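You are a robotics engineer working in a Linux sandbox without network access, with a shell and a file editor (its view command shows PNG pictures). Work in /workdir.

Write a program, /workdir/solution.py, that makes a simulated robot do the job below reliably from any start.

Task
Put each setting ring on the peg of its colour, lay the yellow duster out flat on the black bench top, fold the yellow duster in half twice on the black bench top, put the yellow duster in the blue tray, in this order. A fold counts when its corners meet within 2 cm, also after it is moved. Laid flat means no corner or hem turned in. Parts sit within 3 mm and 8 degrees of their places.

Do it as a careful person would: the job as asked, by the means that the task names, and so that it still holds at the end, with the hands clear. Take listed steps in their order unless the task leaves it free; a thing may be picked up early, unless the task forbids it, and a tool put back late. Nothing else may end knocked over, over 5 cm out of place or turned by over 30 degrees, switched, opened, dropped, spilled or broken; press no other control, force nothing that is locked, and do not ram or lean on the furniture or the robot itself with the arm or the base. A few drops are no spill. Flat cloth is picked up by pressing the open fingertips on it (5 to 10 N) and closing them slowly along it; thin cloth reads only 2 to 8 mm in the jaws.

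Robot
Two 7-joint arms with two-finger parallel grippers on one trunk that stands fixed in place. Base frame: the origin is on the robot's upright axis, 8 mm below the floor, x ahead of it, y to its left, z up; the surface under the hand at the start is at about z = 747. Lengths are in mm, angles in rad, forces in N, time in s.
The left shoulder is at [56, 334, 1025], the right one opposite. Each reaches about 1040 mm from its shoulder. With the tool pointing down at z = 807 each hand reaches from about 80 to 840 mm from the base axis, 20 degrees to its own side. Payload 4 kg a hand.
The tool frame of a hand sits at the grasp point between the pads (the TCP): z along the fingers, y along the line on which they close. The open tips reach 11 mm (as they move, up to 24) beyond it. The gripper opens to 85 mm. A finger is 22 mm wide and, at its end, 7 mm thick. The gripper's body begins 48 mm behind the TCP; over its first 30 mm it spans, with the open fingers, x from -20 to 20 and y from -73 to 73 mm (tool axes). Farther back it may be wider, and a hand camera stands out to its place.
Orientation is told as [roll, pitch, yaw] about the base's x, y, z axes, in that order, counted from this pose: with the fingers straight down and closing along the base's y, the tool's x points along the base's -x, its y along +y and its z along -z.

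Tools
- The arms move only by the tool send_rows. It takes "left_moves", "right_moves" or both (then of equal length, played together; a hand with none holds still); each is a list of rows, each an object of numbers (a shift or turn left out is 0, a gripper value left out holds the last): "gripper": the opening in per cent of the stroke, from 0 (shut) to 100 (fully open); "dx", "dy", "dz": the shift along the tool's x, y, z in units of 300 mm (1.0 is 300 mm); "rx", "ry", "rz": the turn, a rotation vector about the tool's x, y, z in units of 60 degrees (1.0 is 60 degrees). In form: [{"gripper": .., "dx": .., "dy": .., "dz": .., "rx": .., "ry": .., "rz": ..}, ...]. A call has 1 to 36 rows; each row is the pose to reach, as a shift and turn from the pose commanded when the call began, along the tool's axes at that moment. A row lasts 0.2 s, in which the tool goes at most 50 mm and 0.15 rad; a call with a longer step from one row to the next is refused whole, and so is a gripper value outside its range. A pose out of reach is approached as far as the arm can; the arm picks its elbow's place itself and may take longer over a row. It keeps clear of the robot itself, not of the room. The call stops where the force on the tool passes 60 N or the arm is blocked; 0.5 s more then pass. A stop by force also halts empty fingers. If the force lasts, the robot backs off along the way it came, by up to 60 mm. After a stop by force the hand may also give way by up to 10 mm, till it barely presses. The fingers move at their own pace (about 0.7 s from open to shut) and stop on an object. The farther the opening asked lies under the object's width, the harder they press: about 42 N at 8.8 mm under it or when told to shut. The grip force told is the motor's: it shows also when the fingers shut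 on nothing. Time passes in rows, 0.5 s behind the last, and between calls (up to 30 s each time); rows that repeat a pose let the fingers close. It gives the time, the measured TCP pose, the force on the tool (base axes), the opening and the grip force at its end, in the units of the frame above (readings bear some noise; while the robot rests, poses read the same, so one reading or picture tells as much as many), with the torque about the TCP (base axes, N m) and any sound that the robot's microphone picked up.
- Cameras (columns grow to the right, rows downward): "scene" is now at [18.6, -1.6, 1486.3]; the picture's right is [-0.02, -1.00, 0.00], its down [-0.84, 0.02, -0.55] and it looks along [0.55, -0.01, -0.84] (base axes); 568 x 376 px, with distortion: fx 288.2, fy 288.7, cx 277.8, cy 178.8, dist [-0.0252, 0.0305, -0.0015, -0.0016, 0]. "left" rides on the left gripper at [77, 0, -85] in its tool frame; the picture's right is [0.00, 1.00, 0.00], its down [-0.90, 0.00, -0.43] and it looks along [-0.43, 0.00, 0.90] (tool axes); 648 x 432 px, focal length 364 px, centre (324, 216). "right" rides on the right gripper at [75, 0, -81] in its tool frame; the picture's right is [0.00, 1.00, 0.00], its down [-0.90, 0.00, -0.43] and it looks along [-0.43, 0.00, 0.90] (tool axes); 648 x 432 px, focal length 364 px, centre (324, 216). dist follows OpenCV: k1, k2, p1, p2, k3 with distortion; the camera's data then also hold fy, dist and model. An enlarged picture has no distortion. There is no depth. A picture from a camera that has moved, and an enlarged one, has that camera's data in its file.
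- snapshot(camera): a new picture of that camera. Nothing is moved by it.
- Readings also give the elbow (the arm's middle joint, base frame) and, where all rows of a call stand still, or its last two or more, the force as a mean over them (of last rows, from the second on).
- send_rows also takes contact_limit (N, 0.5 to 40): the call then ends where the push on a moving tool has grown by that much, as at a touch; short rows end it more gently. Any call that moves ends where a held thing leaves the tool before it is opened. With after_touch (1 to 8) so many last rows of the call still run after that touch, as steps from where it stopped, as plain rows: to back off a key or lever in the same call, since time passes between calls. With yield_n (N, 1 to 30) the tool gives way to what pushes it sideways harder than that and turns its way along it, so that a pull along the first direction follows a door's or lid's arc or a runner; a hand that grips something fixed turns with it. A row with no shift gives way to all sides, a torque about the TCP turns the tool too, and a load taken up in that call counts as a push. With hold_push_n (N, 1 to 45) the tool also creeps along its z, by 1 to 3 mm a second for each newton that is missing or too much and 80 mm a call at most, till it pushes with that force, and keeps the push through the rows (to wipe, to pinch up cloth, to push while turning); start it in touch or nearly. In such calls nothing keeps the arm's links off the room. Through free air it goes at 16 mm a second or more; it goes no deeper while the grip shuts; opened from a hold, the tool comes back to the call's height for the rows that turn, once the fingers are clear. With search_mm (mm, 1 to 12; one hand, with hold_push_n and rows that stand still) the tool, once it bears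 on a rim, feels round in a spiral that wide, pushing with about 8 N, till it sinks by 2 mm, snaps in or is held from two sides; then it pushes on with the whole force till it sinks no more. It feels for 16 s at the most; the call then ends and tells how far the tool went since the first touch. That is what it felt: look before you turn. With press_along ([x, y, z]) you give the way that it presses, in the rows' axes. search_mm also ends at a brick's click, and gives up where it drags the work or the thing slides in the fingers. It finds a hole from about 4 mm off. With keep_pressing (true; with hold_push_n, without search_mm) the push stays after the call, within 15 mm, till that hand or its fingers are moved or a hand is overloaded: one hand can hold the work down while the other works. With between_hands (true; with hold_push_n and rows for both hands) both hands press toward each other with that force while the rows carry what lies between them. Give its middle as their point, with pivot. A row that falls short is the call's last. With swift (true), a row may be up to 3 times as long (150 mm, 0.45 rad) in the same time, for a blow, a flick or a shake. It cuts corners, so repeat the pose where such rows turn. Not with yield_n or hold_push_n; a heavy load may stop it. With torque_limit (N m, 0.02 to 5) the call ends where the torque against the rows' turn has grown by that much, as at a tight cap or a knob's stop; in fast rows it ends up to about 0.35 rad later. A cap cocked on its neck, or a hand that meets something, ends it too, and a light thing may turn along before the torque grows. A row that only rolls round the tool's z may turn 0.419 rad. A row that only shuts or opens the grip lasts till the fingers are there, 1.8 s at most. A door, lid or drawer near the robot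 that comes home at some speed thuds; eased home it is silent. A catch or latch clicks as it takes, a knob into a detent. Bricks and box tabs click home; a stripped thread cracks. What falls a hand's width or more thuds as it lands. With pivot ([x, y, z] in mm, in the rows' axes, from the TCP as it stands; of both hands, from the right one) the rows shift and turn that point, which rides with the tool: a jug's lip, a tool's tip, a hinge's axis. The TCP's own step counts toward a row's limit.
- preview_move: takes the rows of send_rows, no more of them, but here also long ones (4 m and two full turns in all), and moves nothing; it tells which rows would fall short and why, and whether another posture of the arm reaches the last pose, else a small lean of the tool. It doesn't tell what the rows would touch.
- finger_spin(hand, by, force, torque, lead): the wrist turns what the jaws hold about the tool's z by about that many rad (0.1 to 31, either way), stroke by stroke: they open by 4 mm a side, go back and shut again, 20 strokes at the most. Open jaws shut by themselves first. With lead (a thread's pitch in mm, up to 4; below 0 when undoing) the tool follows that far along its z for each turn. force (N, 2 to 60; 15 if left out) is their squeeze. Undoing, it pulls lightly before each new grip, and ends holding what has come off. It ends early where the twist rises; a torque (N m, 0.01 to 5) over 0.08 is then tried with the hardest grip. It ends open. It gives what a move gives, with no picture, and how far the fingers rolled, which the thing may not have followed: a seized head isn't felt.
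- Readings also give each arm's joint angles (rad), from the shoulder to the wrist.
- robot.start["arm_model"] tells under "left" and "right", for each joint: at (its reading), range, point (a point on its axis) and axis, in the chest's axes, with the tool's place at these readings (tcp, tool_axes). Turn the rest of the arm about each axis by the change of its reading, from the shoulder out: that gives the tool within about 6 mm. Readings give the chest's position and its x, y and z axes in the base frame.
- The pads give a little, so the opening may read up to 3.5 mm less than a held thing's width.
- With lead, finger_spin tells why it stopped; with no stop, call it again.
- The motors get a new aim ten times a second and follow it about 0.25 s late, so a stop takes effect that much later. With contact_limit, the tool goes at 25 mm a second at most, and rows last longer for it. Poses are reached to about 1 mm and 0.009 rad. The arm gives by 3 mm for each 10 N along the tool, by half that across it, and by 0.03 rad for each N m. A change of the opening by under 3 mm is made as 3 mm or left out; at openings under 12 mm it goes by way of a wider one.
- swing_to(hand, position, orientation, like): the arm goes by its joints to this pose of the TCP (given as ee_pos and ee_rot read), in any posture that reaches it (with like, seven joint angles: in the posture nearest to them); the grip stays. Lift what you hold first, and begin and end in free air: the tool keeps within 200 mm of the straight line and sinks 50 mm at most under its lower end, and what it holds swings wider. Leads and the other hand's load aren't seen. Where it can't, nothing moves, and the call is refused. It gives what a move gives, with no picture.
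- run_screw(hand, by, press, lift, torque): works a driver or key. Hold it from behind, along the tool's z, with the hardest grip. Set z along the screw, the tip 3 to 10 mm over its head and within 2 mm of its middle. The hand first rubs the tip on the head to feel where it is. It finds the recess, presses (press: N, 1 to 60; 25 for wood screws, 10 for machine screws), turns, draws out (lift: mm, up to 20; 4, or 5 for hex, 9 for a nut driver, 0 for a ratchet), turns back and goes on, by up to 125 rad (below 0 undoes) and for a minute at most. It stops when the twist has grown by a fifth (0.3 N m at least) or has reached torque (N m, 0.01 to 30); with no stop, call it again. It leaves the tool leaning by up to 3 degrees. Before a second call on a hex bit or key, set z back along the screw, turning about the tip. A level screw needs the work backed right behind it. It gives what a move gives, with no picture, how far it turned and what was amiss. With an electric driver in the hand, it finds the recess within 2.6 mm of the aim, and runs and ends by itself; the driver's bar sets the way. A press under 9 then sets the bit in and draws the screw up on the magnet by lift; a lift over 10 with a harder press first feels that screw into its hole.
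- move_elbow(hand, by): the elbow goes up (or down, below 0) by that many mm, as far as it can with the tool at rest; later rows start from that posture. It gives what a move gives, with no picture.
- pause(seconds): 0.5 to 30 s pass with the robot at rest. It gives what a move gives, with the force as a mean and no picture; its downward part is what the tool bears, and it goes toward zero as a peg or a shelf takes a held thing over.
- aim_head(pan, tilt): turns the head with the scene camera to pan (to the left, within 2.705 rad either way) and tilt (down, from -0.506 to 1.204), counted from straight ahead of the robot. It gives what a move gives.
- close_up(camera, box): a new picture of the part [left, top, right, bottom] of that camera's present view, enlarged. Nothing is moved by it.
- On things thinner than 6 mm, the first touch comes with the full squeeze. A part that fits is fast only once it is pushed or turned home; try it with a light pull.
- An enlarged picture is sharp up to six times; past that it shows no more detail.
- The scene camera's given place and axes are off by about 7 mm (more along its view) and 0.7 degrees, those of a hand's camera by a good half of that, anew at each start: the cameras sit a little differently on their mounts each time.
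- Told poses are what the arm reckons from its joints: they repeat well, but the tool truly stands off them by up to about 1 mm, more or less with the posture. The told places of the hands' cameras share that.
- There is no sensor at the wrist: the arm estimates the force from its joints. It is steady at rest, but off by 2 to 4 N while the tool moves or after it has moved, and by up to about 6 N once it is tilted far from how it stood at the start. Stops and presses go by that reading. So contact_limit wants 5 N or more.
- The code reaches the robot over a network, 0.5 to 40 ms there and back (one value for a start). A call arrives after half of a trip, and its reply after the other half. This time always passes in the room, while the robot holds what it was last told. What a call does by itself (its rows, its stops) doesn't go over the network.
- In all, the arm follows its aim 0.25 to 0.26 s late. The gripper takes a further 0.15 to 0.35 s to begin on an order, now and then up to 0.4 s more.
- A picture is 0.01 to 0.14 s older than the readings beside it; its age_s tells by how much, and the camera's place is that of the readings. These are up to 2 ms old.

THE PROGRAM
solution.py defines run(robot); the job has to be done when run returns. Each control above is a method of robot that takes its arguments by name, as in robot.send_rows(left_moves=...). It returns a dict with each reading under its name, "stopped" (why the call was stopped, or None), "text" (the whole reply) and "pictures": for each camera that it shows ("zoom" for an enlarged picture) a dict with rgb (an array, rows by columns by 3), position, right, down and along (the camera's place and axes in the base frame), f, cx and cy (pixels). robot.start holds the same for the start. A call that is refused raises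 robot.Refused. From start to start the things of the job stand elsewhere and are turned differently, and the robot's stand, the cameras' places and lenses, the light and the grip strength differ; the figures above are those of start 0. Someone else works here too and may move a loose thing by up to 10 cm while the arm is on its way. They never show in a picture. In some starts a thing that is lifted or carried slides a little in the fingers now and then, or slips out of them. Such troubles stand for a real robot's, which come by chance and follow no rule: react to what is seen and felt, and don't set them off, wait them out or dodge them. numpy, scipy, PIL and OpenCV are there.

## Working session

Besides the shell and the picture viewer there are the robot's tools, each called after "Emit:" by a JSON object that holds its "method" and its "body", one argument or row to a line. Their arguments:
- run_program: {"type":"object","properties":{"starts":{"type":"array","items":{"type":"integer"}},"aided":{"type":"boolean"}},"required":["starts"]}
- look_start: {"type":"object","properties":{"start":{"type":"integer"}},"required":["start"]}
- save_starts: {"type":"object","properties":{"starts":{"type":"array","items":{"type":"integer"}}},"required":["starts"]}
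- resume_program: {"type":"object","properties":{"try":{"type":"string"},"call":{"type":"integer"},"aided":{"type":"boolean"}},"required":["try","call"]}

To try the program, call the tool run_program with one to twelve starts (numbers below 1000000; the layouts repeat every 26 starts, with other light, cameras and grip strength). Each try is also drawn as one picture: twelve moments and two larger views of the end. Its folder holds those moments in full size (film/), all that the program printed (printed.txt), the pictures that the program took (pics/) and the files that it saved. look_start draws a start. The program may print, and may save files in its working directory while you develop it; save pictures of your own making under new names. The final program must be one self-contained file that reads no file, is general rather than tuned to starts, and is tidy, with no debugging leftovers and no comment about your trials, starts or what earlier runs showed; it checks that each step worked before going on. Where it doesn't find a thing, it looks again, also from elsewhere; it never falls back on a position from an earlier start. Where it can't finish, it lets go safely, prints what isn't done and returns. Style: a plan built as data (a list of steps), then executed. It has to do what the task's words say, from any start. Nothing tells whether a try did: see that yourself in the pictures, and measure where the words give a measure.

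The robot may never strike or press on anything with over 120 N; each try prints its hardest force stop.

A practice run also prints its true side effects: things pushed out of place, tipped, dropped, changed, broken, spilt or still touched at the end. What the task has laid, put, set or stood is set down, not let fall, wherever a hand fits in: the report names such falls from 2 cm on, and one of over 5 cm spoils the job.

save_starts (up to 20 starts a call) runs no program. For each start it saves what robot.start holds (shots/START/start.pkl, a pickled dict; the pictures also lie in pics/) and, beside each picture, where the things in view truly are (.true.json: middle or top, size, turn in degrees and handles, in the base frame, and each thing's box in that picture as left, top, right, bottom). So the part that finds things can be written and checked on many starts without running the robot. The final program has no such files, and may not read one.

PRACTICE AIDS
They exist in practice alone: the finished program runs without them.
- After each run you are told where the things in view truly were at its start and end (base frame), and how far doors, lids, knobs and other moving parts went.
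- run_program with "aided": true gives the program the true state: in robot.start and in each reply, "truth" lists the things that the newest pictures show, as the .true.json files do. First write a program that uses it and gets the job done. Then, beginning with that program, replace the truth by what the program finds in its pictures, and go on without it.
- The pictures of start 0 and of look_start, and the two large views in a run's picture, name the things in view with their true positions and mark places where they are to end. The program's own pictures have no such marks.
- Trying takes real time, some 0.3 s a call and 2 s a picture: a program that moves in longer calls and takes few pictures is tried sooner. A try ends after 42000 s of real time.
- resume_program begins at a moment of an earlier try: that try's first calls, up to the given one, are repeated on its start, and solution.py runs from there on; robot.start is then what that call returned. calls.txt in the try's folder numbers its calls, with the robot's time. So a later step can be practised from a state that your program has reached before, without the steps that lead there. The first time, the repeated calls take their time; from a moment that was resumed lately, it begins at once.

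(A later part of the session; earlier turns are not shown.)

```bash
cd /workdir && cat src/40_finding.py src/50_bench.py
```

```text
# ---------------------------------------------------------------------------------------------
# Finding things in pictures
# ---------------------------------------------------------------------------------------------

Round = namedtuple("Round", "xy radius support")
Ring = namedtuple("Ring", "xy radius bore colour")


def rim_near(plan, xy, radius, slack):
    """The circle along the sharpest edge within `slack` mm of the given one; its support is the
    share of the way round on which that edge was found."""
    ways = toward(np.linspace(0, 2 * np.pi, 120, endpoint=False)).T
    for reach in (slack, min(slack, 1.0)):
        radii = np.arange(max(radius - reach - 0.5, 0), radius + reach + 0.5, 0.05)
        strip = plan.sample(plan.rgb, xy + ways[:, None] * radii[:, None])
        steep = np.linalg.norm(ndimage.gaussian_filter1d(strip, 5, axis=1, order=1), axis=2)
        edge = xy + ways * radii[steep.argmax(axis=1), None]
        fit = least_squares(lambda c: np.linalg.norm(edge - c[:2], axis=1) - c[2],
                            [*xy, np.median(np.linalg.norm(edge - xy, axis=1))],
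                            loss="cauchy", f_scale=0.25)
        xy, radius = fit.x[:2], fit.x[2]
    return Round(xy, radius, float(np.mean(np.abs(fit.fun) < 0.5)))


def as_round(plan, patch):
    return plan.grid[patch].mean(axis=0), np.sqrt(plan.area(patch) / np.pi)


def pale(plan, share=0.0):
    """What is colourless, clearly brighter than the bench about it, and has at least that share
    of the greatest brightness near it."""
    dim = cv2.GaussianBlur(plan.rgb.min(axis=2), (0, 0), 0.8)
    bench = ndimage.grey_opening(dim, size=int(48 * plan.scale))
    least = np.maximum(np.minimum(1.3 * bench + 8, bench + 50),
                       share * ndimage.maximum_filter(dim, size=int(24 * plan.scale)))
    return (dim > least) & (plan.saturation < 0.2) & plan.seen


def peg_discs(plan):
    """The coloured discs round the pegs' feet, by colour."""
    wood, discs = plan.coloured("warm"), {}
    for colour in ("red", "green", "blue", "white"):
        mask = pale(plan) & (plan.saturation < 0.13) if colour == "white" else plan.coloured(colour)
        mask = plan.shaped(ndimage.binary_fill_holes(mask), cv2.MORPH_OPEN, 7)
        for patch in plan.patches(mask, 400):
            xy, radius = as_round(plan, plan.inside(hull_of(plan.grid[patch])))
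            border = np.abs(np.linalg.norm(plan.grid - xy, axis=2) - radius - 4) < 2
            if radius < 32 and wood[border].mean() > 0.5 and plan.seen[border].all():
                rim = rim_near(plan, xy, radius, 3.0)
                if rim.support > 0.6 and all(dist(xy, d.xy) > 30 for d in discs.values()):
                    discs[colour] = rim
    return discs


def band_colour(plan, xy, radius):
    """The colour on the side of a ring that faces the camera; None if it does not show."""
    facing = heading(plan.view.place[:2] - xy)
    side = np.array([[plan.view.lifted(xy + radius * toward(facing + a), plan.z - below, plan.z)
                      for a in np.linspace(-0.7, 0.7, 15)] for below in (5, 7, 9)])
    if np.linalg.norm(side[1] - xy, axis=1).max() < radius + 1.5:
        return None
    typical = np.median(plan.sample(plan.rgb, side), axis=(0, 1), keepdims=True)
    hue, saturation, _ = cv2.cvtColor(typical, cv2.COLOR_RGB2HSV)[0, 0]
    if saturation < 0.14:
        return "white"
    return next((c for c in COLOURS if c in HUES and has_hue(hue, c)), None)


def loose_rings(plan):
    """The rings that lie on the bench: pale, round and with a dark bore."""
    rings, patches = [], []
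    for share in (0.0, 0.75):
        whole = ndimage.binary_fill_holes(pale(plan, share))
        patches += plan.patches(plan.shaped(whole, cv2.MORPH_OPEN, 14), 350)
    for patch in patches:
        middle, size = as_round(plan, patch)
        if size > 27 or any(dist(middle, ring.xy) < 15 for ring in rings):
            continue
        dark = patch & (plan.value < 0.72 * np.median(plan.value[patch]))
        holes = [as_round(plan, hole) for hole in
                 plan.patches(plan.shaped(dark, cv2.MORPH_OPEN, 3), 12)]
        holes = [(xy, bore) for xy, bore in holes if dist(xy, middle) < 7 and bore < 0.5 * size]
        if not holes:
            continue
        xy, bore = holes[0]
        outline = patch & ~ndimage.binary_erosion(patch)
        rough = np.percentile(np.linalg.norm(plan.grid[outline] - xy, axis=1), 25)
        rim = rim_near(plan, xy, rough, 1.5)
        if rim.support > 0.55 and dist(rim.xy, xy) < 1.5:
            rings.append(Ring(rim.xy, rim.radius, bore, band_colour(plan, rim.xy, rim.radius)))
    return rings


def front_edge(plan):
    """A point on the bench's front edge and the way from there onto the bench. The top's front
    face shows as a thin dark line."""
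    ys = np.arange(-330.0, 331.0, 10.0)
    xs = np.arange(150.0, 420.0)
    found = []
    for slope in np.arange(-0.3, 0.3, 0.004):
        lines = np.stack([xs[:, None] + slope * ys, np.tile(ys, (len(xs), 1))], axis=-1)
        shade = np.log(plan.sample(plan.value, lines) + 5)
        dip = np.median(np.minimum(shade[:-20], shade[20:]) - shade[10:-10], axis=1)
        found.append((dip.max(), xs[10 + dip.argmax()], slope))
    _, x, slope = max(found)
    return np.array([x + 5, 0.0]), unit([1.0, -slope])


def side_edge(plan, front, side):
    """A point on the bench's left (1) or right (-1) edge, beyond which all is brighter, and the
    way from there onto the bench."""
    point, inward = front
    outward, reach = side * left_of(inward), np.arange(250.0, 800.0, 4.0)
    lines = point + reach[:, None, None] * outward + np.arange(30.0, 750.0, 10.0)[:, None] * inward
    shade = np.percentile(plan.sample(plan.rgb[..., 1], lines), 45, axis=1)
    beyond = np.r_[shade[:-1] > 1.6 * np.median(shade[:40]), True]
    return point + (reach[beyond.argmax()] - 25) * outward, -outward


def tops_of(plan, colour, height, least):
    """The corners of the tops of boxes of that colour and height, from a map of their level."""
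    whole = ndimage.binary_fill_holes(plan.shaped(plan.coloured(colour), cv2.MORPH_CLOSE, 9))
    eye = plan.view.place
    foot = eye[:2] + (plan.grid - eye[:2]) * (1 - height / (eye[2] - plan.z + height))
    return [box_round(plan.grid[patch & (plan.sample(np.float32(patch), foot) > 0.5)])
            for patch in plan.patches(plan.shaped(whole, cv2.MORPH_OPEN, 9), least)]

# ---------------------------------------------------------------------------------------------
# The workplace
# ---------------------------------------------------------------------------------------------

REST = {"left": pose((330, 400), 1030, np.pi), "right": pose((330, -400), 1030, np.pi)}
REST_JOINTS = {"left": [-0.25, 0.15, 0, 1.9, 0, 1.1, 0], "right": [0.25, 0.15, 0, 1.9, 0, 1.1, 0]}
DISTRICTS = [(x, y) for y in (340, 0, -340) for x in (740, 440)]
CLEAR_HEIGHT = 115.0


class Bench:
    """The robot at its bench, and what it has found out so far."""

    def __init__(self, robot):
        self.arms = Arms(robot)
        self.eyes = Eyes(robot, self.arms)
        self.z = USUAL_BENCH_HEIGHT
        self.overview = None
        self.front = None
        self.edges = []
        self.outlines = {}
        self.pegs = {}
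        self.rings = {}
        self.radii = {}
        self.seated = set()
        self.landmarks = []
        self.ring_hand = None
        self.head = None
        self.duster_side = None
        self.crease = None
        self.misses = 0
        self.put_back = None

    def level(self, height):
        """The TCP's z at which the shut fingertips are that high over the bench."""
        return self.z + TIP + height

    def others(self, *names):
        return [outline for name, outline in self.outlines.items() if name not in names]

    def onto_bench(self, points):
        """How far the nearest of the points lies behind the front edge."""
        point, inward = self.front
        return float(((np.reshape(points, (-1, 2)) - point) @ inward).min())

    def room(self, *ignored):
        """A function that tells how far points are from things and from the bench's edges."""
        free = np.ones((300, 300), np.uint8)
        for outline in self.others(*ignored):
            cv2.fillPoly(free, [np.int32(np.round(outline / 5 + [0, 150]))], 0)
        far = 5 * np.float32(ndimage.distance_transform_edt(free) - ndimage.distance_transform_edt(1 - free))

        def room_at(points, edges=True):
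            room = cv2.remap(far, np.float32(points / 5 + [0, 150]), None, cv2.INTER_LINEAR, None, cv2.BORDER_REPLICATE)
            inside = np.min([(points - point) @ inward for point, inward in self.edges], axis=0)
            return np.minimum(room, 18 + 0.6 * inside) if edges else room

        return room_at

    def aim(self, pan, tilt):
        if self.head != (pan, tilt):
            self.arms.call("aim_head", pan=pan, tilt=tilt)
            self.head = pan, tilt

    def go(self, targets, height=CLEAR_HEIGHT, **options):
        """Takes hands to poses by way of a height that clears what stands on the bench."""
        def raised(p):
            return shifted(p, dz=max(0.0, self.level(height) - p[2]))

        self.arms.follow({h: [raised(self.arms.pose(h)), raised(p), p]
                          for h, p in targets.items()}, **options)

    def rest(self):
        """Takes both hands out of the way, with the elbows up and the wrists unwound."""
        away = {h: REST[h] for h in HANDS if dist(self.arms.position(h), REST[h][:3]) > 20}
        if away:
            try:
                self.go(away)
            except Setback:
                self.disentangle(away)
        for hand in HANDS:
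            if np.abs(np.array(self.arms.state[hand + "_joint angles"])[[2, 4, 6]]).max() > 0.9:
                self.unwind(hand)

    def disentangle(self, targets):
        """Takes arms that are in each other's way back one by one, feeling their way at first."""
        for hand in sorted(targets, key=lambda h: self.arms.position(h)[1] * SHOULDER[h][1]):
            with contextlib.suppress(Setback):
                self.arms.move(hand, 0.7 * self.arms.pose(hand) + 0.3 * targets[hand], contact_limit=15)
            self.unwind(hand)

    def unwind(self, hand):
        self.arms.call("swing_to", hand=hand, position=REST[hand][:3].tolist(),
                       orientation=[0, 0, float(np.pi)], like=REST_JOINTS[hand])

    def look_down(self, hand, xy, distance, spin=0.0):
        """Points a hand's camera at a place, from as nearly the wanted side as the arm can."""
        seat, sight = self.eyes.seat(hand)
        choices = []
        for lean, turn in itertools.product(np.arange(-0.3, 0.8, 0.15), (0, -0.5, 0.5, -1.2, 1.2, 2.4)):
            p = pose(xy, self.z, easy_yaw(hand, xy) + spin + turn,
                     lean * unit(SHOULDER[hand] - xy))
            p[:3] -= axes_of(p) @ (seat + distance * sight)
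            p[2] = max(p[2], self.level(CLEAR_HEIGHT - 15))
            choices.append((min(ease(hand, p), self.arms.wall_room(p), 45) - 8 * abs(lean - 0.2) - 8 * abs(turn), p))
        self.go({hand: max(choices, key=lambda c: c[0])[1]})
        return self.eyes.whole(hand)

    def search(self, near=None):
        """Pictures of the bench, part by part: by the head first, then by the hands."""
        districts = sorted(map(np.array, DISTRICTS), key=lambda d: 0 if near is None else dist(d, near))
        self.rest()
        for xy in districts:
            yield self.eyes.close("scene", xy, self.z, 240), xy
        for xy in districts:
            yield self.look_down(nearer_hand(xy), xy, 420), xy
            self.rest()

    def note_pegs(self, pegs):
        self.pegs = pegs
        ends = [pegs[COLOURS[0]], pegs[COLOURS[-1]]]
        along = unit(ends[1].xy - ends[0].xy)
        half = max(peg.radius for peg in pegs.values()) + 9
        self.outlines["stand"] = hull_of([end.xy + s * (end.radius + 6) * along + t * half * left_of(along)
                                          for end, s in zip(ends, (-1, 1)) for t in (-1, 1)])


def get_ready(bench):
    for hand in HANDS:
        bench.unwind(hand)
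    bench.aim(*HEAD_AIM)
    bench.overview = bench.eyes.whole("scene")
    calibrate_head(bench)


def feel_bench(bench):
    """Measures the bench's height by touching it, with each hand, where it is bare."""
    plan = Plan(bench.eyes.whole("scene"), (550, 0), 450, bench.z, 0.5)
    shade = plan.value / np.median(plan.value)
    bare = (plan.saturation < 0.3) & (shade < 1.5) & (shade > 0.6)
    room = ndimage.distance_transform_edt(bare).astype(np.float32) / plan.scale
    arms, heights = bench.arms, []
    for hand in HANDS:
        side = np.sign(SHOULDER[hand][1])
        spots = np.array([[(x, side * y) for x in range(400, 600, 25) for y in range(0, 350, 25)
                           if bench.onto_bench((x, y)) > 80]], float)
        xy = spots[0, plan.sample(room, spots).argmax()]
        over = pose(xy, bench.level(35), easy_yaw(hand, xy))
        bench.go({hand: over}, opening=0)
        if not arms.move(hand, shifted(over, dz=-80), step=4, contact_limit=6):
            raise Setback("the bench was not felt")
        arms.grip([hand], *[0] * 5, hold_push_n=6)
        heights.append(arms.position(hand)[2] - TIP)
        bench.rest()
    bench.z = np.mean(heights) if np.ptp(heights) < 3 else min(heights)


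def find_stand(bench):
    """Finds the pegs and measures them from several sides, which calibrates the hand's camera."""
    z = bench.z + BLOCK_HEIGHT
    for view, xy in bench.search():
        discs = peg_discs(Plan(view, xy, 300, z))
        if len(discs) >= 2:
            break
    else:
        raise Setback("the peg stand was not found")
    middle = np.mean([disc.xy for disc in discs.values()], axis=0)
    bench.rest()
    from_head = Plan(bench.eyes.close("scene", middle, z, 170), middle, 190, z, 2)
    hand = bench.ring_hand = nearer_hand(middle)
    out, sightings, radii = unit(middle - SHOULDER[hand]), [], {}
    for spin, ahead, aside, distance in ((0, 0, 0, 290), (1.5, -50, 0, 240), (0, -20, 60, 240),
                                         (0, -20, -60, 240), (-1.5, -50, 0, 240)):
        view = bench.look_down(hand, middle + ahead * out + aside * left_of(out), distance, spin)
        discs = peg_discs(Plan(view, middle, 180, z, 2))
        sightings += [(view, COLOURS.index(c), view.pixels(d.xy, z)) for c, d in discs.items()]
        radii.update({c: d.radius for c, d in discs.items()})
        if len(discs) == len(COLOURS):
            middle = np.mean([disc.xy for disc in discs.values()], axis=0)

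    def misfit(pegs):
        return [view.ground(pixel, z) - pegs[2 * i:2 * i + 2] for view, i, pixel in sightings]

    if len(radii) < len(COLOURS) or len(sightings) < 12:
        raise Setback("the pegs were not seen well enough")
    pegs = bench.eyes.calibrate(hand, misfit, np.tile(middle, len(COLOURS)))
    if np.percentile(np.abs(misfit(pegs)), 90) > 1.5:
        raise Setback("the pictures of the pegs disagree")
    bench.note_pegs({c: Round(pegs[2 * i:2 * i + 2], radii[c], 1.0) for i, c in enumerate(COLOURS)})
    bench.landmarks = [(from_head.view, from_head.view.pixels(d.xy, z), bench.pegs[c].xy, z)
                       for c, d in peg_discs(from_head).items()]
    calibrate_head(bench)


def follow_stand(bench):
    """Looks down on the stand, and moves the pegs' places along with it if it has been moved."""
    hand, z = bench.ring_hand, bench.z + BLOCK_HEIGHT
    bench.arms.grip([hand], STROKE)
    for distance in (290, 450, 290):
        old = box_round(bench.outlines["stand"])
        middle, sides = old.mean(axis=0), length_and_width(old)
        view = bench.look_down(hand, middle + 25 * unit(SHOULDER[hand] - middle), distance)
        for new in tops_of(Plan(view, middle, 260, z), "warm", BLOCK_HEIGHT, 4000):
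            DBG('stand', np.linalg.norm(length_and_width(new), axis=1), np.linalg.norm(sides, axis=1), new.mean(axis=0) - middle)
            misfit = dist(np.linalg.norm(sides, axis=1) + 5, np.linalg.norm(length_and_width(new), axis=1))
            if misfit > 22:
                continue
            turn = wrap(2 * (heading(length_and_width(new)[0]) - heading(sides[0]))) / 2
            if dist(new.mean(axis=0), middle) < 4 + misfit / 2 and abs(turn) < 0.05:
                return view
            axes = np.array([toward(turn), left_of(toward(turn))])
            bench.note_pegs({colour: peg._replace(xy=new.mean(axis=0) + (peg.xy - middle) @ axes)
                             for colour, peg in bench.pegs.items()})
    return view


def calibrate_head(bench):
    """Fits the head's camera to the things that the hand's camera has measured as well."""
    def misfit(_):
        return [view.ground(pixel, z) - xy for view, pixel, xy, z in bench.landmarks]

    if bench.landmarks:
        bench.eyes.calibrate("scene", misfit)
    plan = Plan(bench.overview, (500, 0), 850, bench.z, 0.6)
    bench.front = front_edge(plan)
    bench.edges = [bench.front, side_edge(plan, bench.front, 1), side_edge(plan, bench.front, -1)]
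    point, inward = bench.edges[-1]
    bench.arms.wall = point - 30 * inward, inward


def find_tray(bench):
    z = bench.z + TRAY_HEIGHT
    for view, xy in bench.search(near=np.mean(bench.outlines.get("tray", [(600, -400)]), axis=0)):
        trays = tops_of(Plan(view, xy, 400, z, 0.6), "blue", TRAY_HEIGHT, 15000)
        for _ in range(2 if trays else 0):
            middle = trays[0].mean(axis=0)
            hand = nearer_hand(middle)
            bench.arms.grip([hand], 0)
            view = bench.look_down(hand, middle + 45 * unit(SHOULDER[hand] - middle), 480)
            trays = tops_of(Plan(view, middle, 320, z), "blue", TRAY_HEIGHT, 15000)
            if not trays:
                break
            if dist(trays[0].mean(axis=0), middle) < 35:
                bench.outlines["tray"] = trays[0]
                return
    raise Setback("the blue tray was not found")
```

```bash
cd /workdir && cat tools/exp.sh tools/mres.py tools/trc.py tools/meet.py tools/lay.py; ls tools; ls -d */ ; ls tries 2>/dev/null | tail -15
```

```text
#!/bin/bash
# solution.py = library + harness + experiment (stdin, or the last one with "again")
cd /workdir; [ "$1" = again ] || cat > tmp/exp.py
rm -f /tmp/variant_*; cat src/[0-8]*.py src/dev.py tmp/exp.py > solution.py; python3 tools/lint.py
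# mres.py RUN:CALL ... < body  (gets r, b, arms, KEY, k = number of this resume of that state)
import sys,glob,re,subprocess
S={}
for a in sys.argv[1:]:
    run,n=a.split(':'); n=int(n); d=f'/workdir/runs/{run}'
    f=[f for f in sorted(glob.glob(d+'/state*.txt')) if int(f[-7:-4])<=n][-1]
    t=[float(m[2]) for l in open(d+'/log.txt') if (m:=re.match(r'>> (\d+) .*? t([\d.]+)',l)) and int(m[1])<=n][-1]
    S[a]=(t,open(f).read())
print({k:v[0] for k,v in S.items()})
head=f'''STATES={S!r}
def run(robot):
    import os
    r=Dev(robot,False); KEY=min(STATES,key=lambda k:abs(STATES[k][0]+0.7-r.start['t'])); b=bench=load_state(r,STATES[KEY][1]); arms=b.arms
    for k in range(100):
        try: os.close(os.open(f'/tmp/variant_{{KEY}}_{{k}}',os.O_CREAT|os.O_EXCL)); break
        except FileExistsError: pass
    print(KEY,k)
'''
subprocess.run(['/workdir/tools/exp.sh'],input=head+''.join('    '+l for l in sys.stdin),text=True)
# last tray pictures:  RUN:call ...
import sys,cv2,numpy as np,re
ims=[]
for run in sys.argv[1:]:
    for part in open(f'/workdir/runs/{run}/log.txt').read().split(' STEP '):
        T=re.findall(r'#(\d+) TRUE \S+ (\[.*?\])',part)
        if part.startswith('put the duster') and len(T)>1 and (max(eval(T[-1][1]))>17 or 'SETBACK' in part):
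            im=cv2.imread(f'/workdir/runs/{run}/v{int(T[-1][0]):03d}.png')[20:-10,90:-90].copy()
            cv2.putText(im,f"{run} {T[-1][0]} ={max(eval(T[-1][1]))}",(5,18),0,0.6,(255,255,255),2); ims.append(im)
while len(ims)%4: ims.append(ims[0]*0)
cv2.imwrite('/workdir/tmp/a.png',np.vstack([np.hstack(ims[i:i+4]) for i in range(0,len(ims),4)]))
import sys
from shp import *
def gp(s,pairs=None):
    C=np.array(s['truth']['own_corners'],float); return np.linalg.norm(C[:,None]-C,axis=2).max()
R=[]
for name,part,T,bottom in stages(sys.argv[1:],'fold the duster in half again'):
    m=re.findall(r'meet (\S+) (\S+)',part)
    if m and 'runway' in part: R.append((round(gp(T[-1])),round(float(m[-1][0])),round(float(m[-1][1]))))
print('F2 true/overhang/gap',' '.join('%d:%d/%d'%r for r in sorted(R)))
R=[]
for name,part,T,bottom in stages(sys.argv[1:],'put the duster'):
    m=re.findall(r'meet (\S+)',part)
    if len(m)>1: R.append((round(gp(T[-1])),round(float(m[-1])),name))
print('tray true/gap',' '.join('%d:%d(%s)'%r for r in sorted(R)))
R=[]
for name,part,T,bottom in stages(sys.argv[1:],'fold the duster in half\n'):
    m=re.findall(r'meet (\S+) (\S+) (\S+)',part)
    if m and 'runway' in part:
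        C=np.array(T[-1]['truth']['own_corners'],float); D=np.linalg.norm(C[:,None]-C,axis=2)+np.eye(4)*999
        R.append((round(D.min(1).max()),round(float(m[-1][0])),round(max(map(float,m[-1][1:])))))
print('F1 true/overhang/gap',' '.join('%d:%d/%d'%r for r in sorted(R)))
# offsets of layers 1..3 from the bottom layer: (toward spine, toward first crease), before F2 (mirrored), after F2, in the tray
import re,glob,sys,numpy as np
unit=lambda v:v/np.linalg.norm(v); left=lambda v:np.array([-v[1],v[0]]); tw=lambda a:np.array([np.cos(a),np.sin(a)])
fmt=lambda D:' '.join('%3d,%3d'%tuple(np.round(d)) for d in D)
R=[];RT=[]
for run in sorted(sum([glob.glob(f'/workdir/runs/{p}_*') for p in sys.argv[1:]],[])):
    import pickle; S={s['n']:s for s in pickle.load(open(run+'/shapes.pkl','rb'))}; order=None
    for part in open(run+'/log.txt').read().split(' STEP '):
        T=re.findall(r'#(\d+) TRUE \S+ \[.*?\] (.*)',part); w=re.findall(r'pinch (.*)',part); rw=re.findall(r'runway \[.*?\] (\S+)',part)
        CC=[np.array(S[int(t[0])]['truth']['own_corners'],float) for t in T]
        if part.startswith('fold the duster in half\n') and rw and len(CC)>1:
            f=re.findall(r'frame \[.*?\] \[(.*?)\]',part)[-1]; a=unit(np.array(f.split(),float)); C=CC[-2][:,:2]; bottom=(C-C.mean(0))@a>0
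        if part.startswith('fold the duster in half again') and rw and len(CC)>1:
            f=re.findall(r'frame \[.*?\] \[(.*?)\]',part)[-1]; a=unit(np.array(f.split(),float)); C=CC[-2][:,:2]; far=(C-C.mean(0))@a>0
            order=[np.flatnonzero((far==x)&(bottom==y))[0] for x,y in((0,0),(0,1),(1,1),(1,0))]
            P=C[order]@np.array([a,-left(a)]).T; pre=[(P[1]-P[0]),(P[2]-P[3])*[-1,1]]
            a=tw(np.radians(float(rw[0]))); D=CC[-1][order,:2]@np.array([a,-left(a)]).T; D=D[:3]-D[3]; sp=np.linalg.norm(CC[-1][:,None]-CC[-1],axis=2).max()
            print(f"\n{run[15:17]}/{run.split('start')[1]:>3} n{len(w)} {w[-1]:11} pre {fmt(pre)} | F2 {fmt(D)} ={sp:3.0f}",end='')
            if sp<24: R.append(D)
        if part.startswith('put the duster') and w and len(CC)>1 and order:
            o=S[int(T[-1][0])]['outline']; import cv2; bx=cv2.boxPoints(cv2.minAreaRect(np.float32(o))); d=bx.mean(0)-CC[-1][:,:2].mean(0); a=unit(d+left(d))
            E=CC[-1][order,:2]@np.array([a,-left(a)]).T; E=E[:3]-E[3]; s2=np.linalg.norm(CC[-1][:,None]-CC[-1],axis=2).max()
            print(f" | {w[-1]:6} T {fmt(E)} ={s2:3.0f}",end='')
            if sp<24 and run[14:17]>'066': RT.append(E-D)
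print('\nmean',fmt(np.mean(R,0)),'sd',fmt(np.std(R,0)),'| transfer adds',fmt(np.mean(RT,0)),'sd',fmt(np.std(RT,0)))
aim2.py
all.py
corners.py
data.py
ed.py
exp.sh
f1.py
f2c.py
fe.sh
flat.py
folds.py
full.sh
inner.py
kinks.py
last.sh
lay.py
layouts.py
lint.py
log.sh
meet.py
mont.py
mres.py
pe.sh
pic.py
pick.py
res.sh
seq.py
shp.py
trc.py
ws.py
__pycache__/
pics/
runs/
shots/
src/
start0/
tmp/
tools/
```

```bash
cd /workdir && export PYTHONPATH=$PYTHONPATH:tools; for s in 156 167; do echo == $s; awk '/STEP put the duster/{f=1} f' runs/153_start$s/log.txt | grep -v '^>> [0-9]* \(close_up\|snapshot\)' | cut -c1-190 | head -60; done; grep -h "in tray" runs/1[45]*/log.txt | awk '{print $4}' | sort -n | tr '\n' ' '
```

```text
== 156
#521 STEP put the duster in the tray
>> 523 send_ 1 1s t1140.8 | r [329.9, -400.0, 1030.8] y180 F[1.1, 0.22, 0.31] w0.0 e-336 j0.2
>> 524 send_ 10 2s t1143.3 | r [586.2, -264.9, 1104.8] y-173 F[1.4, -0.8, 1.0] w0.0 e-296 j0.1
>> 526 send_ 10 2s t1146.0 | r [330.0, -400.5, 1029.7] y-180 F[1.9, 0.0, 1.8] w0.0 e-337 j0.2
#528 TRUE 0.25 [10, 11, 11, 14, 9, 18] [[338, 77, 745], [339, 71, 753], [341, 82, 753], [350, 84, 747]]
#528   meet 4.91
#528   rect [173.9 174.6 177.2 184.9] misfit 5.8 blunt 8.45 wavy 6.11 area 1.05
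#528   in tray 235.02
#528   grips ('right', [518.2, -70.7], [139.,  -0.,   0.]) inf
>> 529 send_ 13 2s t1150.0 | r [518.7, -71.3, 816.0] y139 F[0.1, -0.6, 2.6] w46.1 e-170 j-1.1
>> 530 send_ 11 5s t1152.8 | r [518.0, -70.7, 768.1] y139 F[1.8, -0.1, 0.9] w46.1 e-159 j-1.1
#531   strayed 0.0
>> 532 send_ 3 4s t1154.0 | r [518.5, -70.1, 765.1] y139 F[1.75, -0.38, 3.57] w46.4 e-158 j-1.1
>> 533 send_ 7 15s t1157.5 | r [518.8, -70.6, 767.8] y139 F[0.0, -1.45, 7.86] w3.5 e-160 j-1.1
#533   pinch [3.5]
#534   strayed 0.0
>> 535 send_ 6 11s t1159.4 | r [489.4, -98.2, 772.2] y104 F[1.0, -0.5, 0.8] w3.2 e-147 j-1.5
#536   strayed 10.2
>> 537 send_ 4 8s t1160.8 | r [450.4, -111.1, 814.2] y118 F[1.2, -0.1, 2.0] w3.2 e-176 j-1.4
#538   strayed 0.0
>> 539 send_ 16 22s t1164.7 | r [624.9, -352.9, 799.5] y125 F[1.3, 0.2, 1.6] w3.2 e-315 j-0.8
#540   strayed 0.0
>> 541 send_ 1 5s t1165.5 | r [624.2, -352.8, 781.7] y125 F[0.3, -0.9, 1.4] w3.2 e-313 j-0.8
>> 542 send_ 1 6s t1166.8 | r [624.1, -353.1, 780.9] y126 F[0.71, 0.11, 2.23] w44.5 e-312 j-0.8
>> 543 send_ 4 4s t1168.2 | r [624.7, -352.9, 881.2] y125 F[0.6, -1.3, 1.9] w44.5 e-314 j-0.8
>> 544 send_ 10 1s t1170.7 | r [329.9, -401.0, 1030.5] y-180 F[0.6, 0.8, 1.7] w44.5 e-333 j0.3
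>> 546 send_ 1 1s t1172.2 | r [330.3, -400.9, 1030.4] y-180 F[0.55, 0.85, 1.51] w0.0 e-333 j0.3
>> 547 send_ 10 2s t1174.7 | r [585.4, -270.8, 1104.0] y-173 F[0.5, -0.8, 2.4] w0.0 e-320 j0.0
>> 549 send_ 10 2s t1177.4 | r [328.9, -399.7, 1029.3] y180 F[0.9, 0.1, 1.9] w0.0 e-333 j0.2
#551 TRUE 0.25 [10, 6, 10, 12, 8, 16] [[520, -152, 750], [519, -159, 758], [524, -155, 757], [532, -150, 753]]
#551   meet 11.41
#551   rect [167.6 167.6 186.3 180.9] misfit 12.12 blunt 14.08 wavy 9.54 area 1.02
#551   in tray 3.51
#551 SETBACK the duster does not lie within the tray
#551 STEP put the duster in the tray
>> 553 send_ 1 1s t1178.4 | r [329.4, -399.4, 1029.3] y180 F[0.89, 0.19, 1.82] w0.0 e-333 j0.2
>> 554 send_ 10 2s t1181.0 | r [583.8, -269.9, 1106.3] y-173 F[1.0, -0.8, 2.8] w0.0 e-321 j-0.0
>> 556 send_ 10 2s t1183.6 | r [329.8, -401.3, 1029.6] y-180 F[1.2, -0.2, 1.3] w0.0 e-332 j0.3
#558 TRUE 0.25 [10, 6, 10, 12, 8, 16] [[520, -152, 750], [519, -159, 758], [524, -155, 757], [532, -150, 753]]
#558   meet 11.41
#558   rect [176.5 169.2 187.2 169.9] misfit 10.49 blunt 12.72 wavy 9.0 area 1.02
#558   in tray 3.74
#558   grips ('right', [ 635.8, -358.3], [117.,  -0.,   0.]) inf
>> 559 send_ 12 3s t1187.6 | r [636.1, -358.6, 815.4] y117 F[0.2, -1.2, 2.7] w46.1 e-316 j-0.9
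>> 560 send_ 10 5s t1190.2 | r [635.1, -358.1, 768.3] y117 F[1.1, -0.3, 2.6] w46.1 e-317 j-0.9
#561   strayed 0.0
>> 562 send_ 3 5s t1191.5 | r [635.1, -358.1, 768.0] y117 F[-0.35, -0.34, 6.47] w46.7 e-317 j-0.9
>> 563 send_ 7 19s t1195.0 | r [635.7, -358.5, 771.0] y117 F[-0.14, -0.44, 8.35] w4.0 e-317 j-0.9
#563   pinch [4.0]
#564   strayed 0.0
>> 565 send_ 13 23s t1198.2 | r [597.2, -316.2, 773.1] y27 F[0.4, -0.3, 2.8] w3.5 e-218 j-2.2
#566   strayed 0.0
>> 567 send_ 13 20s t1201.5 | r [715.4, -157.8, 812.9] y40 F[0.7, -0.7, 3.1] w3.5 e-173 j-2.5
#568   strayed 26.53
>> 569 send_ 16 20s t1205.3 | r [478.5, -334.6, 800.2] y37 F[1.2, 0.2, 2.3] w3.5 e-241 j-2.0
#570   strayed 0.0
>> 571 send_ 1 3s t1206.1 | r [479.3, -333.9, 780.9] y37 F[1.5, -0.5, 1.7] w3.5 e-240 j-1.9
>> 572 send_ 1 6s t1207.6 | r [479.3, -334.0, 780.9] y37 F[1.54, -0.11, 1.73] w43.5 e-240 j-1.9
>> 573 send_ 4 3s t1209.1 | r [478.0, -334.5, 881.2] y37 F[1.3, -0.3, 1.1] w43.5 e-241 j-2.1
>> 574 send_ 20 3s t1213.7 | r [329.9, -399.4, 1029.4] y180 F[0.6, -1.1, 2.2] w43.5 e-340 j0.2
== 167
#186 STEP put the duster in the tray
>> 188 send_ 1 1s t333.6 | r [329.6, -400.2, 1030.1] y180 F[-0.63, 0.23, -0.28] w0.0 e-335 j0.2
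>> 189 send_ 9 2s t336.0 | r [586.3, -395.2, 1110.4] y173 F[-0.2, -0.1, -0.5] w0.0 e-334 j0.1
>> 191 send_ 9 2s t338.4 | r [330.1, -401.4, 1029.5] y-180 F[0.1, 0.5, -0.5] w0.0 e-335 j0.2
#193 TRUE 0.26 [6, 6, 5, 8, 11, 5] [[352, 151, 749], [349, 145, 749], [344, 144, 753], [349, 145, 754]]
#193   meet 5.86
#193   rect [168.4 179.9 178.1 186.4] misfit 11.64 blunt 16.49 wavy 7.44 area 1.05
#193   in tray 402.82
#193   grips ('right', [488.5, -31.4], [126.4,  -0. ,   0. ]) inf
>> 194 send_ 14 2s t342.6 | r [487.3, -30.2, 821.6] y127 F[-0.2, -0.7, 1.8] w46.3 e-158 j-1.5
>> 195 send_ 11 6s t345.4 | r [488.8, -31.6, 773.0] y126 F[-1.4, -0.8, 0.7] w46.3 e-145 j-1.5
#196   strayed 0.0
>> 197 send_ 3 5s t346.6 | r [489.3, -31.0, 771.0] y126 F[-0.69, -2.04, 5.48] w46.8 e-144 j-1.5
>> 198 send_ 7 19s t350.1 | r [490.1, -30.8, 774.1] y126 F[-1.15, -1.48, 8.18] w3.2 e-148 j-1.5
#198   pinch [3.2]
#199   strayed 0.0
>> 200 send_ 6 13s t351.9 | r [457.7, -115.9, 777.5] y91 F[-0.5, -0.7, -0.3] w3.2 e-166 j-1.8
#201   strayed 0.0
>> 202 send_ 8 16s t354.1 | r [446.8, -227.2, 820.7] y114 F[-1.0, -1.0, -0.6] w3.2 e-258 j-1.3
#203   strayed 0.0
>> 204 send_ 16 34s t358.0 | r [615.3, -467.7, 806.3] y125 F[0.8, -0.2, 1.0] w3.2 e-403 j-0.7
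#205   strayed 0.0
>> 206 send_ 1 7s t358.8 | r [615.6, -468.1, 786.9] y125 F[-0.1, -0.1, 0.2] w3.2 e-405 j-0.7
>> 207 send_ 1 11s t360.3 | r [615.2, -467.9, 786.7] y125 F[-0.08, -0.27, -0.1] w44.0 e-404 j-0.7
>> 208 send_ 4 5s t361.7 | r [614.4, -468.8, 887.2] y125 F[-0.1, 0.2, -0.3] w44.0 e-395 j-0.7
>> 209 send_ 10 2s t364.2 | r [330.4, -401.0, 1029.9] y-180 F[0.6, 0.8, -0.7] w44.0 e-329 j0.3
>> 211 send_ 1 1s t366.0 | r [330.8, -400.9, 1029.9] y-180 F[0.7, 0.88, -0.7] w0.0 e-329 j0.3
>> 212 send_ 9 2s t368.4 | r [587.0, -396.0, 1109.4] y173 F[0.7, -1.0, -0.9] w0.0 e-373 j-0.0
>> 214 send_ 9 2s t370.9 | r [329.5, -399.7, 1029.8] y180 F[1.3, -0.2, -0.2] w0.0 e-328 j0.3
#216 TRUE 0.25 [5, 7, 9, 11, 11, 7] [[497, -281, 753], [496, -286, 754], [490, -288, 758], [499, -290, 759]]
#216   meet 11.41
#216   rect [167.3 169.9 180.  188.9] misfit 12.75 blunt 12.13 wavy 6.28 area 1.0
#216   in tray -21.07
#216 STEP forced
#216 SETBACK forced
#216 STEP lay the duster out flat
#218 TRUE 0.25 [5, 7, 9, 11, 11, 7] [[497, -281, 753], [496, -286, 754], [490, -288, 758], [499, -290, 759]]
#218   hem 180.0 188.94 9.85 16.0 6.28
#218   grips ('left', [ 532.6, -301.7], [81.8,  3.7, 25.5]) ('right', [ 509.3, -463. ], [81.8,  0. ,  0. ]) 71.92
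>> 219 send_ 21 4s t376.7 | l [536.0, -291.1, 827.6] y82 F[3.2, -2.5, 0.4] w38.4 e85 j1.0 | r [508.5, -462.7, 821.0] y82 F[0.1, -0.6, -1.4] w37.9 e-388 j-1.3
>> 220 send_ 11 10s t379.7 | l [534.1, -292.1, 779.7] y82 F[3.2, -1.7, 2.2] w38.4 e79 j1.0 | r [510.1, -463.0, 778.4] y82 F[-1.3, 0.4, 3.1] w37.9 e-395 j-1.3 stopped in row 11 (right hand): 
#221   strayed 0.0
>> 222 send_ 3 7s t380.9 | l [534.6, -293.6, 779.2] y82 F[3.84, -1.14, 4.48] w38.4 e78 j1.0 | r [510.1, -463.1, 778.0] y82 F[-1.37, 0.73, 5.92] w38.4 e-395 j-1.3
>> 223 send_ 6 57s t388.1 | l [535.1, -295.6, 779.2] y81 F[1.97, -0.44, 8.08] w2.4 e78 j1.0 | r [510.3, -463.2, 779.4] y82 F[-1.19, -0.62, 7.59] w3.2 e-395 j-1.3
>> 224 send_ 3 52s t394.8 | r [510.2, -463.1, 779.7] y82 F[-1.0, -0.69, 1.25] w4.8 e-394 j-1.3
#224   bite ('right', 3.2) [2.4, 4.8]
>> 225 send_ 3 19s t397.1 | r [510.1, -462.9, 779.9] y82 F[-0.38, -0.84, 0.63] w3.2 e-394 j-1.3
#225   bite ('right', 4.8) [2.4, 3.2]
>> 226 send_ 3 46s t403.3 | r [510.1, -463.7, 779.6] y82 F[-0.72, 0.5, 0.93] w4.8 e-395 j-1.3
#226   bite ('right', 3.2) [2.4, 4.8]
#226   pinch [2.4, 4.8]
>> 227 send_ 4 10s t404.8 | l [526.0, -297.3, 831.4] y78 F[3.3, -2.7, 2.7] w2.4 e50 j0.7 | r [510.1, -462.7, 838.1] y82 F[0.0, -1.2, -0.6] w4.8 e-380 j-1.3
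>> 228 send_ 18 24s t409.2 | l [519.6, 80.3, 1151.5] y90 F[1.8, -3.2, -0.6] w2.4 e252 j1.1 | r [519.5, -80.2, 1151.5] y90 F[-1.1, -1.1, 0.6] w4.8 e-235 j-2.0
>> 229 send_ 27 8s t410.7 | l [518.7, 85.4, 1151.0] y90 F[1.3, -4.2, -0.2] w2.4 e254 j1.1 | r [519.4, -85.3, 1151.4] y90 F[-0.5, 2.6, -1.0] w4.8 e-238 j-2.0 stopped in row 5 (right hand): th
#229   span 156.23
#230   runway [593.5 -41.4] -5.03 -5.67
>> 231 send_ 34 40s t418.5 | l [602.9, 40.9, 785.6] y85 F[1.9, -2.0, 0.5] w2.4 e207 j1.1 | r [586.4, -125.2, 786.0] y85 F[-1.0, -1.4, 0.8] w4.8 e-225 j-2.0
#232 TRUE 0.5 [127, 202, 135, 259, 188, 320] [[319, 79, 751], [266, -37, 749], [468, -37, 757], [576, 45, 750]]
#232   hem 174.97 234.04 12.87 20.84 35.0
>> 233 send_ 36 40s t427.2 | l [364.4, 59.2, 917.1] y114 F[0.7, -1.9, 1.0] w2.4 e264 j0.5 | r [350.6, -100.8, 916.5] y73 F[-1.0, -1.4, -1.9] w4.3 e-274 j-2.4
-30.33 -27.55 -24.79 -24.36 -24.11 -23.88 -22.85 -22.35 -22.33 -21.97 -21.13 -21.07 -20.66 -20.58 -19.3 -18.8 -17.23 -16.85 -16.77 -16.57 -15.84 -14.79 -14.54 -14.02 -13.87 -11.68 -9.22 -8.96 -8.14 -7.1 -0.53 1.18 1.19 3.51 3.74 10.29 235.02 276.23 286.24 307.71 320.75 323.11 340.97 341.7 350.4 353.06 360.51 361.12 384.19 396.66 400.6 402.82 413.86 438.18 442.68 443.22 455.35 480.09 481.07 483.46 488.87 492.95 496.61 497.54 502.51 513.63 526.17 534.26 549.54 553.15 
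```

```bash
cd /workdir && export PYTHONPATH=$PYTHONPATH:tools; python3 tools/trc.py 153_start156 153_start167 153_start157 153_start166; python3 tools/lay.py 153 149
```

```text
49/131 n1 [5.3, 4.8]  pre  -5,  5   7,  2 | F2  -8,  9 -11, 11  -2,  6 = 16 | [8.5]  T  -1, 21  -6, 19  -1,  6 = 22
49/132 n1 [4.4, 6.5]  pre   1,  7   0,  5 | F2  -9,  1  -7,  5  -4,  6 = 10 | [4.0]  T  -5,  5  -7,  5  -3,  5 = 10
49/133 n1 [3.9, 4.4]  pre  -6,  1   1,  1 | F2  -1,  3  -5,  4   0,  3 =  9 | [4.4]  T  11,  4  -4,  5   1,  3 = 15
49/134 n1 [5.6, 10.1] pre   2,  7  -3,  5 | F2 -11,  3  -8,  9  -9,  5 = 13 | [3.6]  T  -8,  9  -8, 10  -9,  5 = 16
49/140 n1 [4.0, 6.1]  pre  -4,  2   4,  2 | F2  -2,  4  -6,  3  -2,  6 = 10 | [4.5]  T   1,  5  -7,  4  -2,  4 =  9
49/141 n1 [4.1, 4.3]  pre  -9,  3   1,  4 | F2   1,  5  -7,  7  -1,  5 = 12 | [4.1]  T  14,  9  -2, 10   2,  4 = 18
49/142 n1 [6.0, 5.6]  pre   1,  0  -1,  6 | F2  -2,  3  -4,  0  -2,  8 = 15 | [4.4]  T   3,  6  -3,  2  -1,  8 = 17
49/143 n1 [10.0, 4.0] pre   3,  4   1,  2 | F2  -3, -5   0,  0 -17, 21 = 29
49/143 n1 [3.6, 7.2]  pre  17, 16  -1,  2 | F2  -4, -4   5,  7 -17, 13 = 29
49/144 n1 [4.4, 3.7]  pre   1,  6  -3,  4 | F2  -7, -4  -6,  3  -7, -2 = 10 | [3.7]  T  -2,  5  -5,  7  -5,  1 =  9
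49/145 n1 [5.2, 4.3]  pre   2,  5  -3,  7 | F2  -9,  1  -7,  7  -6,  4 = 10 | [6.4]  T   1,  3  -3,  7  -5,  4 =  8
49/161 n1 [5.6, 3.6]  pre   1,  8  -2,  3 | F2  -1,-10   1, -1 -11,  9 = 23 | [3.1]  T   4, -1   5,  3 -12,  6 = 21
49/162 n1 [4.8, 4.5]  pre   3,  7  -4,  3 | F2  -4, -1  -6,  6  -9,  3 = 10 | [2.7]  T  -6,  5  -7,  8 -10,  3 = 11
53/156 n1 [5.1, 4.0]  pre  -8,  2  -1,  2 | F2  -7, 12 -33, 38  -4,  5 = 51
53/156 n1 [6.1, 4.5]  pre   1,  8  -3,  3 | F2  -9,  1 -12, 12 -12,  6 = 18 | [3.5]  T  -6,  7 -10, 12 -11,  5 = 17 | [4.0]  T  27,-41  -6, -2 -13, -2 = 56
53/157 n1 [3.9, 4.4]  pre  -6,  2   3,  4 | F2   2, -1  -4,  4  -2,  5 =  8 | [6.0]  T  11,  4  -3,  4   0,  5 = 14
53/157 n1 [3.9, 3.6]  pre   1,  3  -3,  1 | F2  -6,  3  -2,  6  -3,  1 = 20 | [2.9]  T  -3,  7  -1,  7  -1,  2 = 21
53/158 n1 [5.3, 4.0]  pre   5,  8  -6, 17 | F2  -2,-12  -4,  4 -16, 19 = 34
53/158 n1 [4.4, 4.4]  pre  -3,  4   1,  7 | F2  -1,  6  -5,  8  -2,  9 =  9 | [4.0]  T   0,  7  -5,  7   0,  6 =  9
53/159 n1 [5.2, 3.6]  pre   5,  8  -6,  3 | F2   4, -9   1,  1  -9,  4 = 20 | [4.0]  T   3, -1   0,  3 -10,  5 = 16
53/159 n1 [3.6, 4.0]  pre   1,  5  -6,  0 | F2  -2, -3  -4,  1  -4, -3 =  8 | [3.1]  T   1,  2  -4,  3  -4, -1 =  9
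53/160 n1 [4.3, 3.6]  pre   2,  6  -3,  3 | F2  -2, -6  -4,  3  -5,  1 =  9 | [3.2]  T   1, -1  -3,  4  -4,  1 =  7
53/160 n1 [4.3, 5.2]  pre  -1,  3   0, 15 | F2  -7,  2  -9,  5  -6,  8 = 13 | [4.1]  T   3,  5  -4,  5  -2,  7 = 10
53/163 n1 [5.5, 4.8]  pre  -3,  0  -3,  5 | F2  -2, -2  -7, -3 -13, 13 = 20 | [4.4]  T  13, -1  -3, -2  -9, 11 = 26
53/163 n1 [4.4, 3.5]  pre  -2,  7   3,  7 | F2   4, -5  -4, -4   0, 10 = 16 | [3.3]  T  14, -3  -1,  0   1, 11 = 20
53/164 n1 [11.5, 6.1] pre  -2,  3  18, 17 | F2  -5,  7 -18, 12  16, 22 = 36
53/164 n1 [3.5, 3.5]  pre  -4,  3  18, 19 | F2  -7, 11 -21, 23   4, 12 = 32
53/165 n1 [5.6, 4.9]  pre  -2,  4  -3,  0 | F2  -1, -2  -5,  6  -3,  0 =  9 | [3.1]  T  -1,  2  -6,  7  -3,  0 =  9
53/166 n1 [4.8, 5.2]  pre  -2,  7  -2, -1 | F2   1, -6  -4,  2  -2, -1 =  9 | [3.2]  T   1, -1  -5,  4  -3,  0 =  8
53/166 n1 [12.0, 5.2] pre  16, 18  -5,  1 | F2   3, -6   5,  8 -25, 23 = 44
53/166 n1 [5.2, 4.3]  pre  16, 20   0,  5 | F2  -1, -1  12, 21   0,  0 = 26 | [2.8]  T   0,  5  14, 23  -1,  2 = 28
53/167 n1 [5.2, 4.3]  pre  -8,  3   3,  3 | F2  -2,  6  -7,  8  -2,  6 = 11 | [3.2]  T   3,  9  -6,  8   0,  5 = 11
53/167 n1 [4.3, 3.6]  pre  -5,  8   3,  3 | F2  -4,  5 -19, 19 -15, 22 = 27
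53/167 n1 [7.1, 4.8]  pre   3,  6   2,  5 | F2  -6,  2  -9,  9  -8,  6 = 16 | [3.6]  T  -4, 10  -8, 12  -7,  6 = 20
53/169 n1 [4.8, 6.9]  pre  -5,  2   2,  6 | F2  -2,  6  -8,  7  -1,  8 = 15 | [4.5]  T   7, 15  -9, 16   0,  8 = 21
53/169 n1 [3.6, 5.7]  pre   5,  6  -5,  2 | F2 -13,  6 -11, 10  -4,  1 = 15 | [3.6]  T   0,  8  -2, 10  -4,  1 = 13
53/171 n1 [4.8, 4.0]  pre   1,  9  -2,  5 | F2  -7, -1  -7, 13  -5,  6 = 16 | [2.8]  T  -5,  0  -5, 13  -5,  5 = 14
mean  -4,  0  -6,  5  -5,  5 sd   4,  5   3,  4   4,  4 | transfer adds   6,  3   2,  1   1, -1 sd   7,  9   3,  4   1,  2
```

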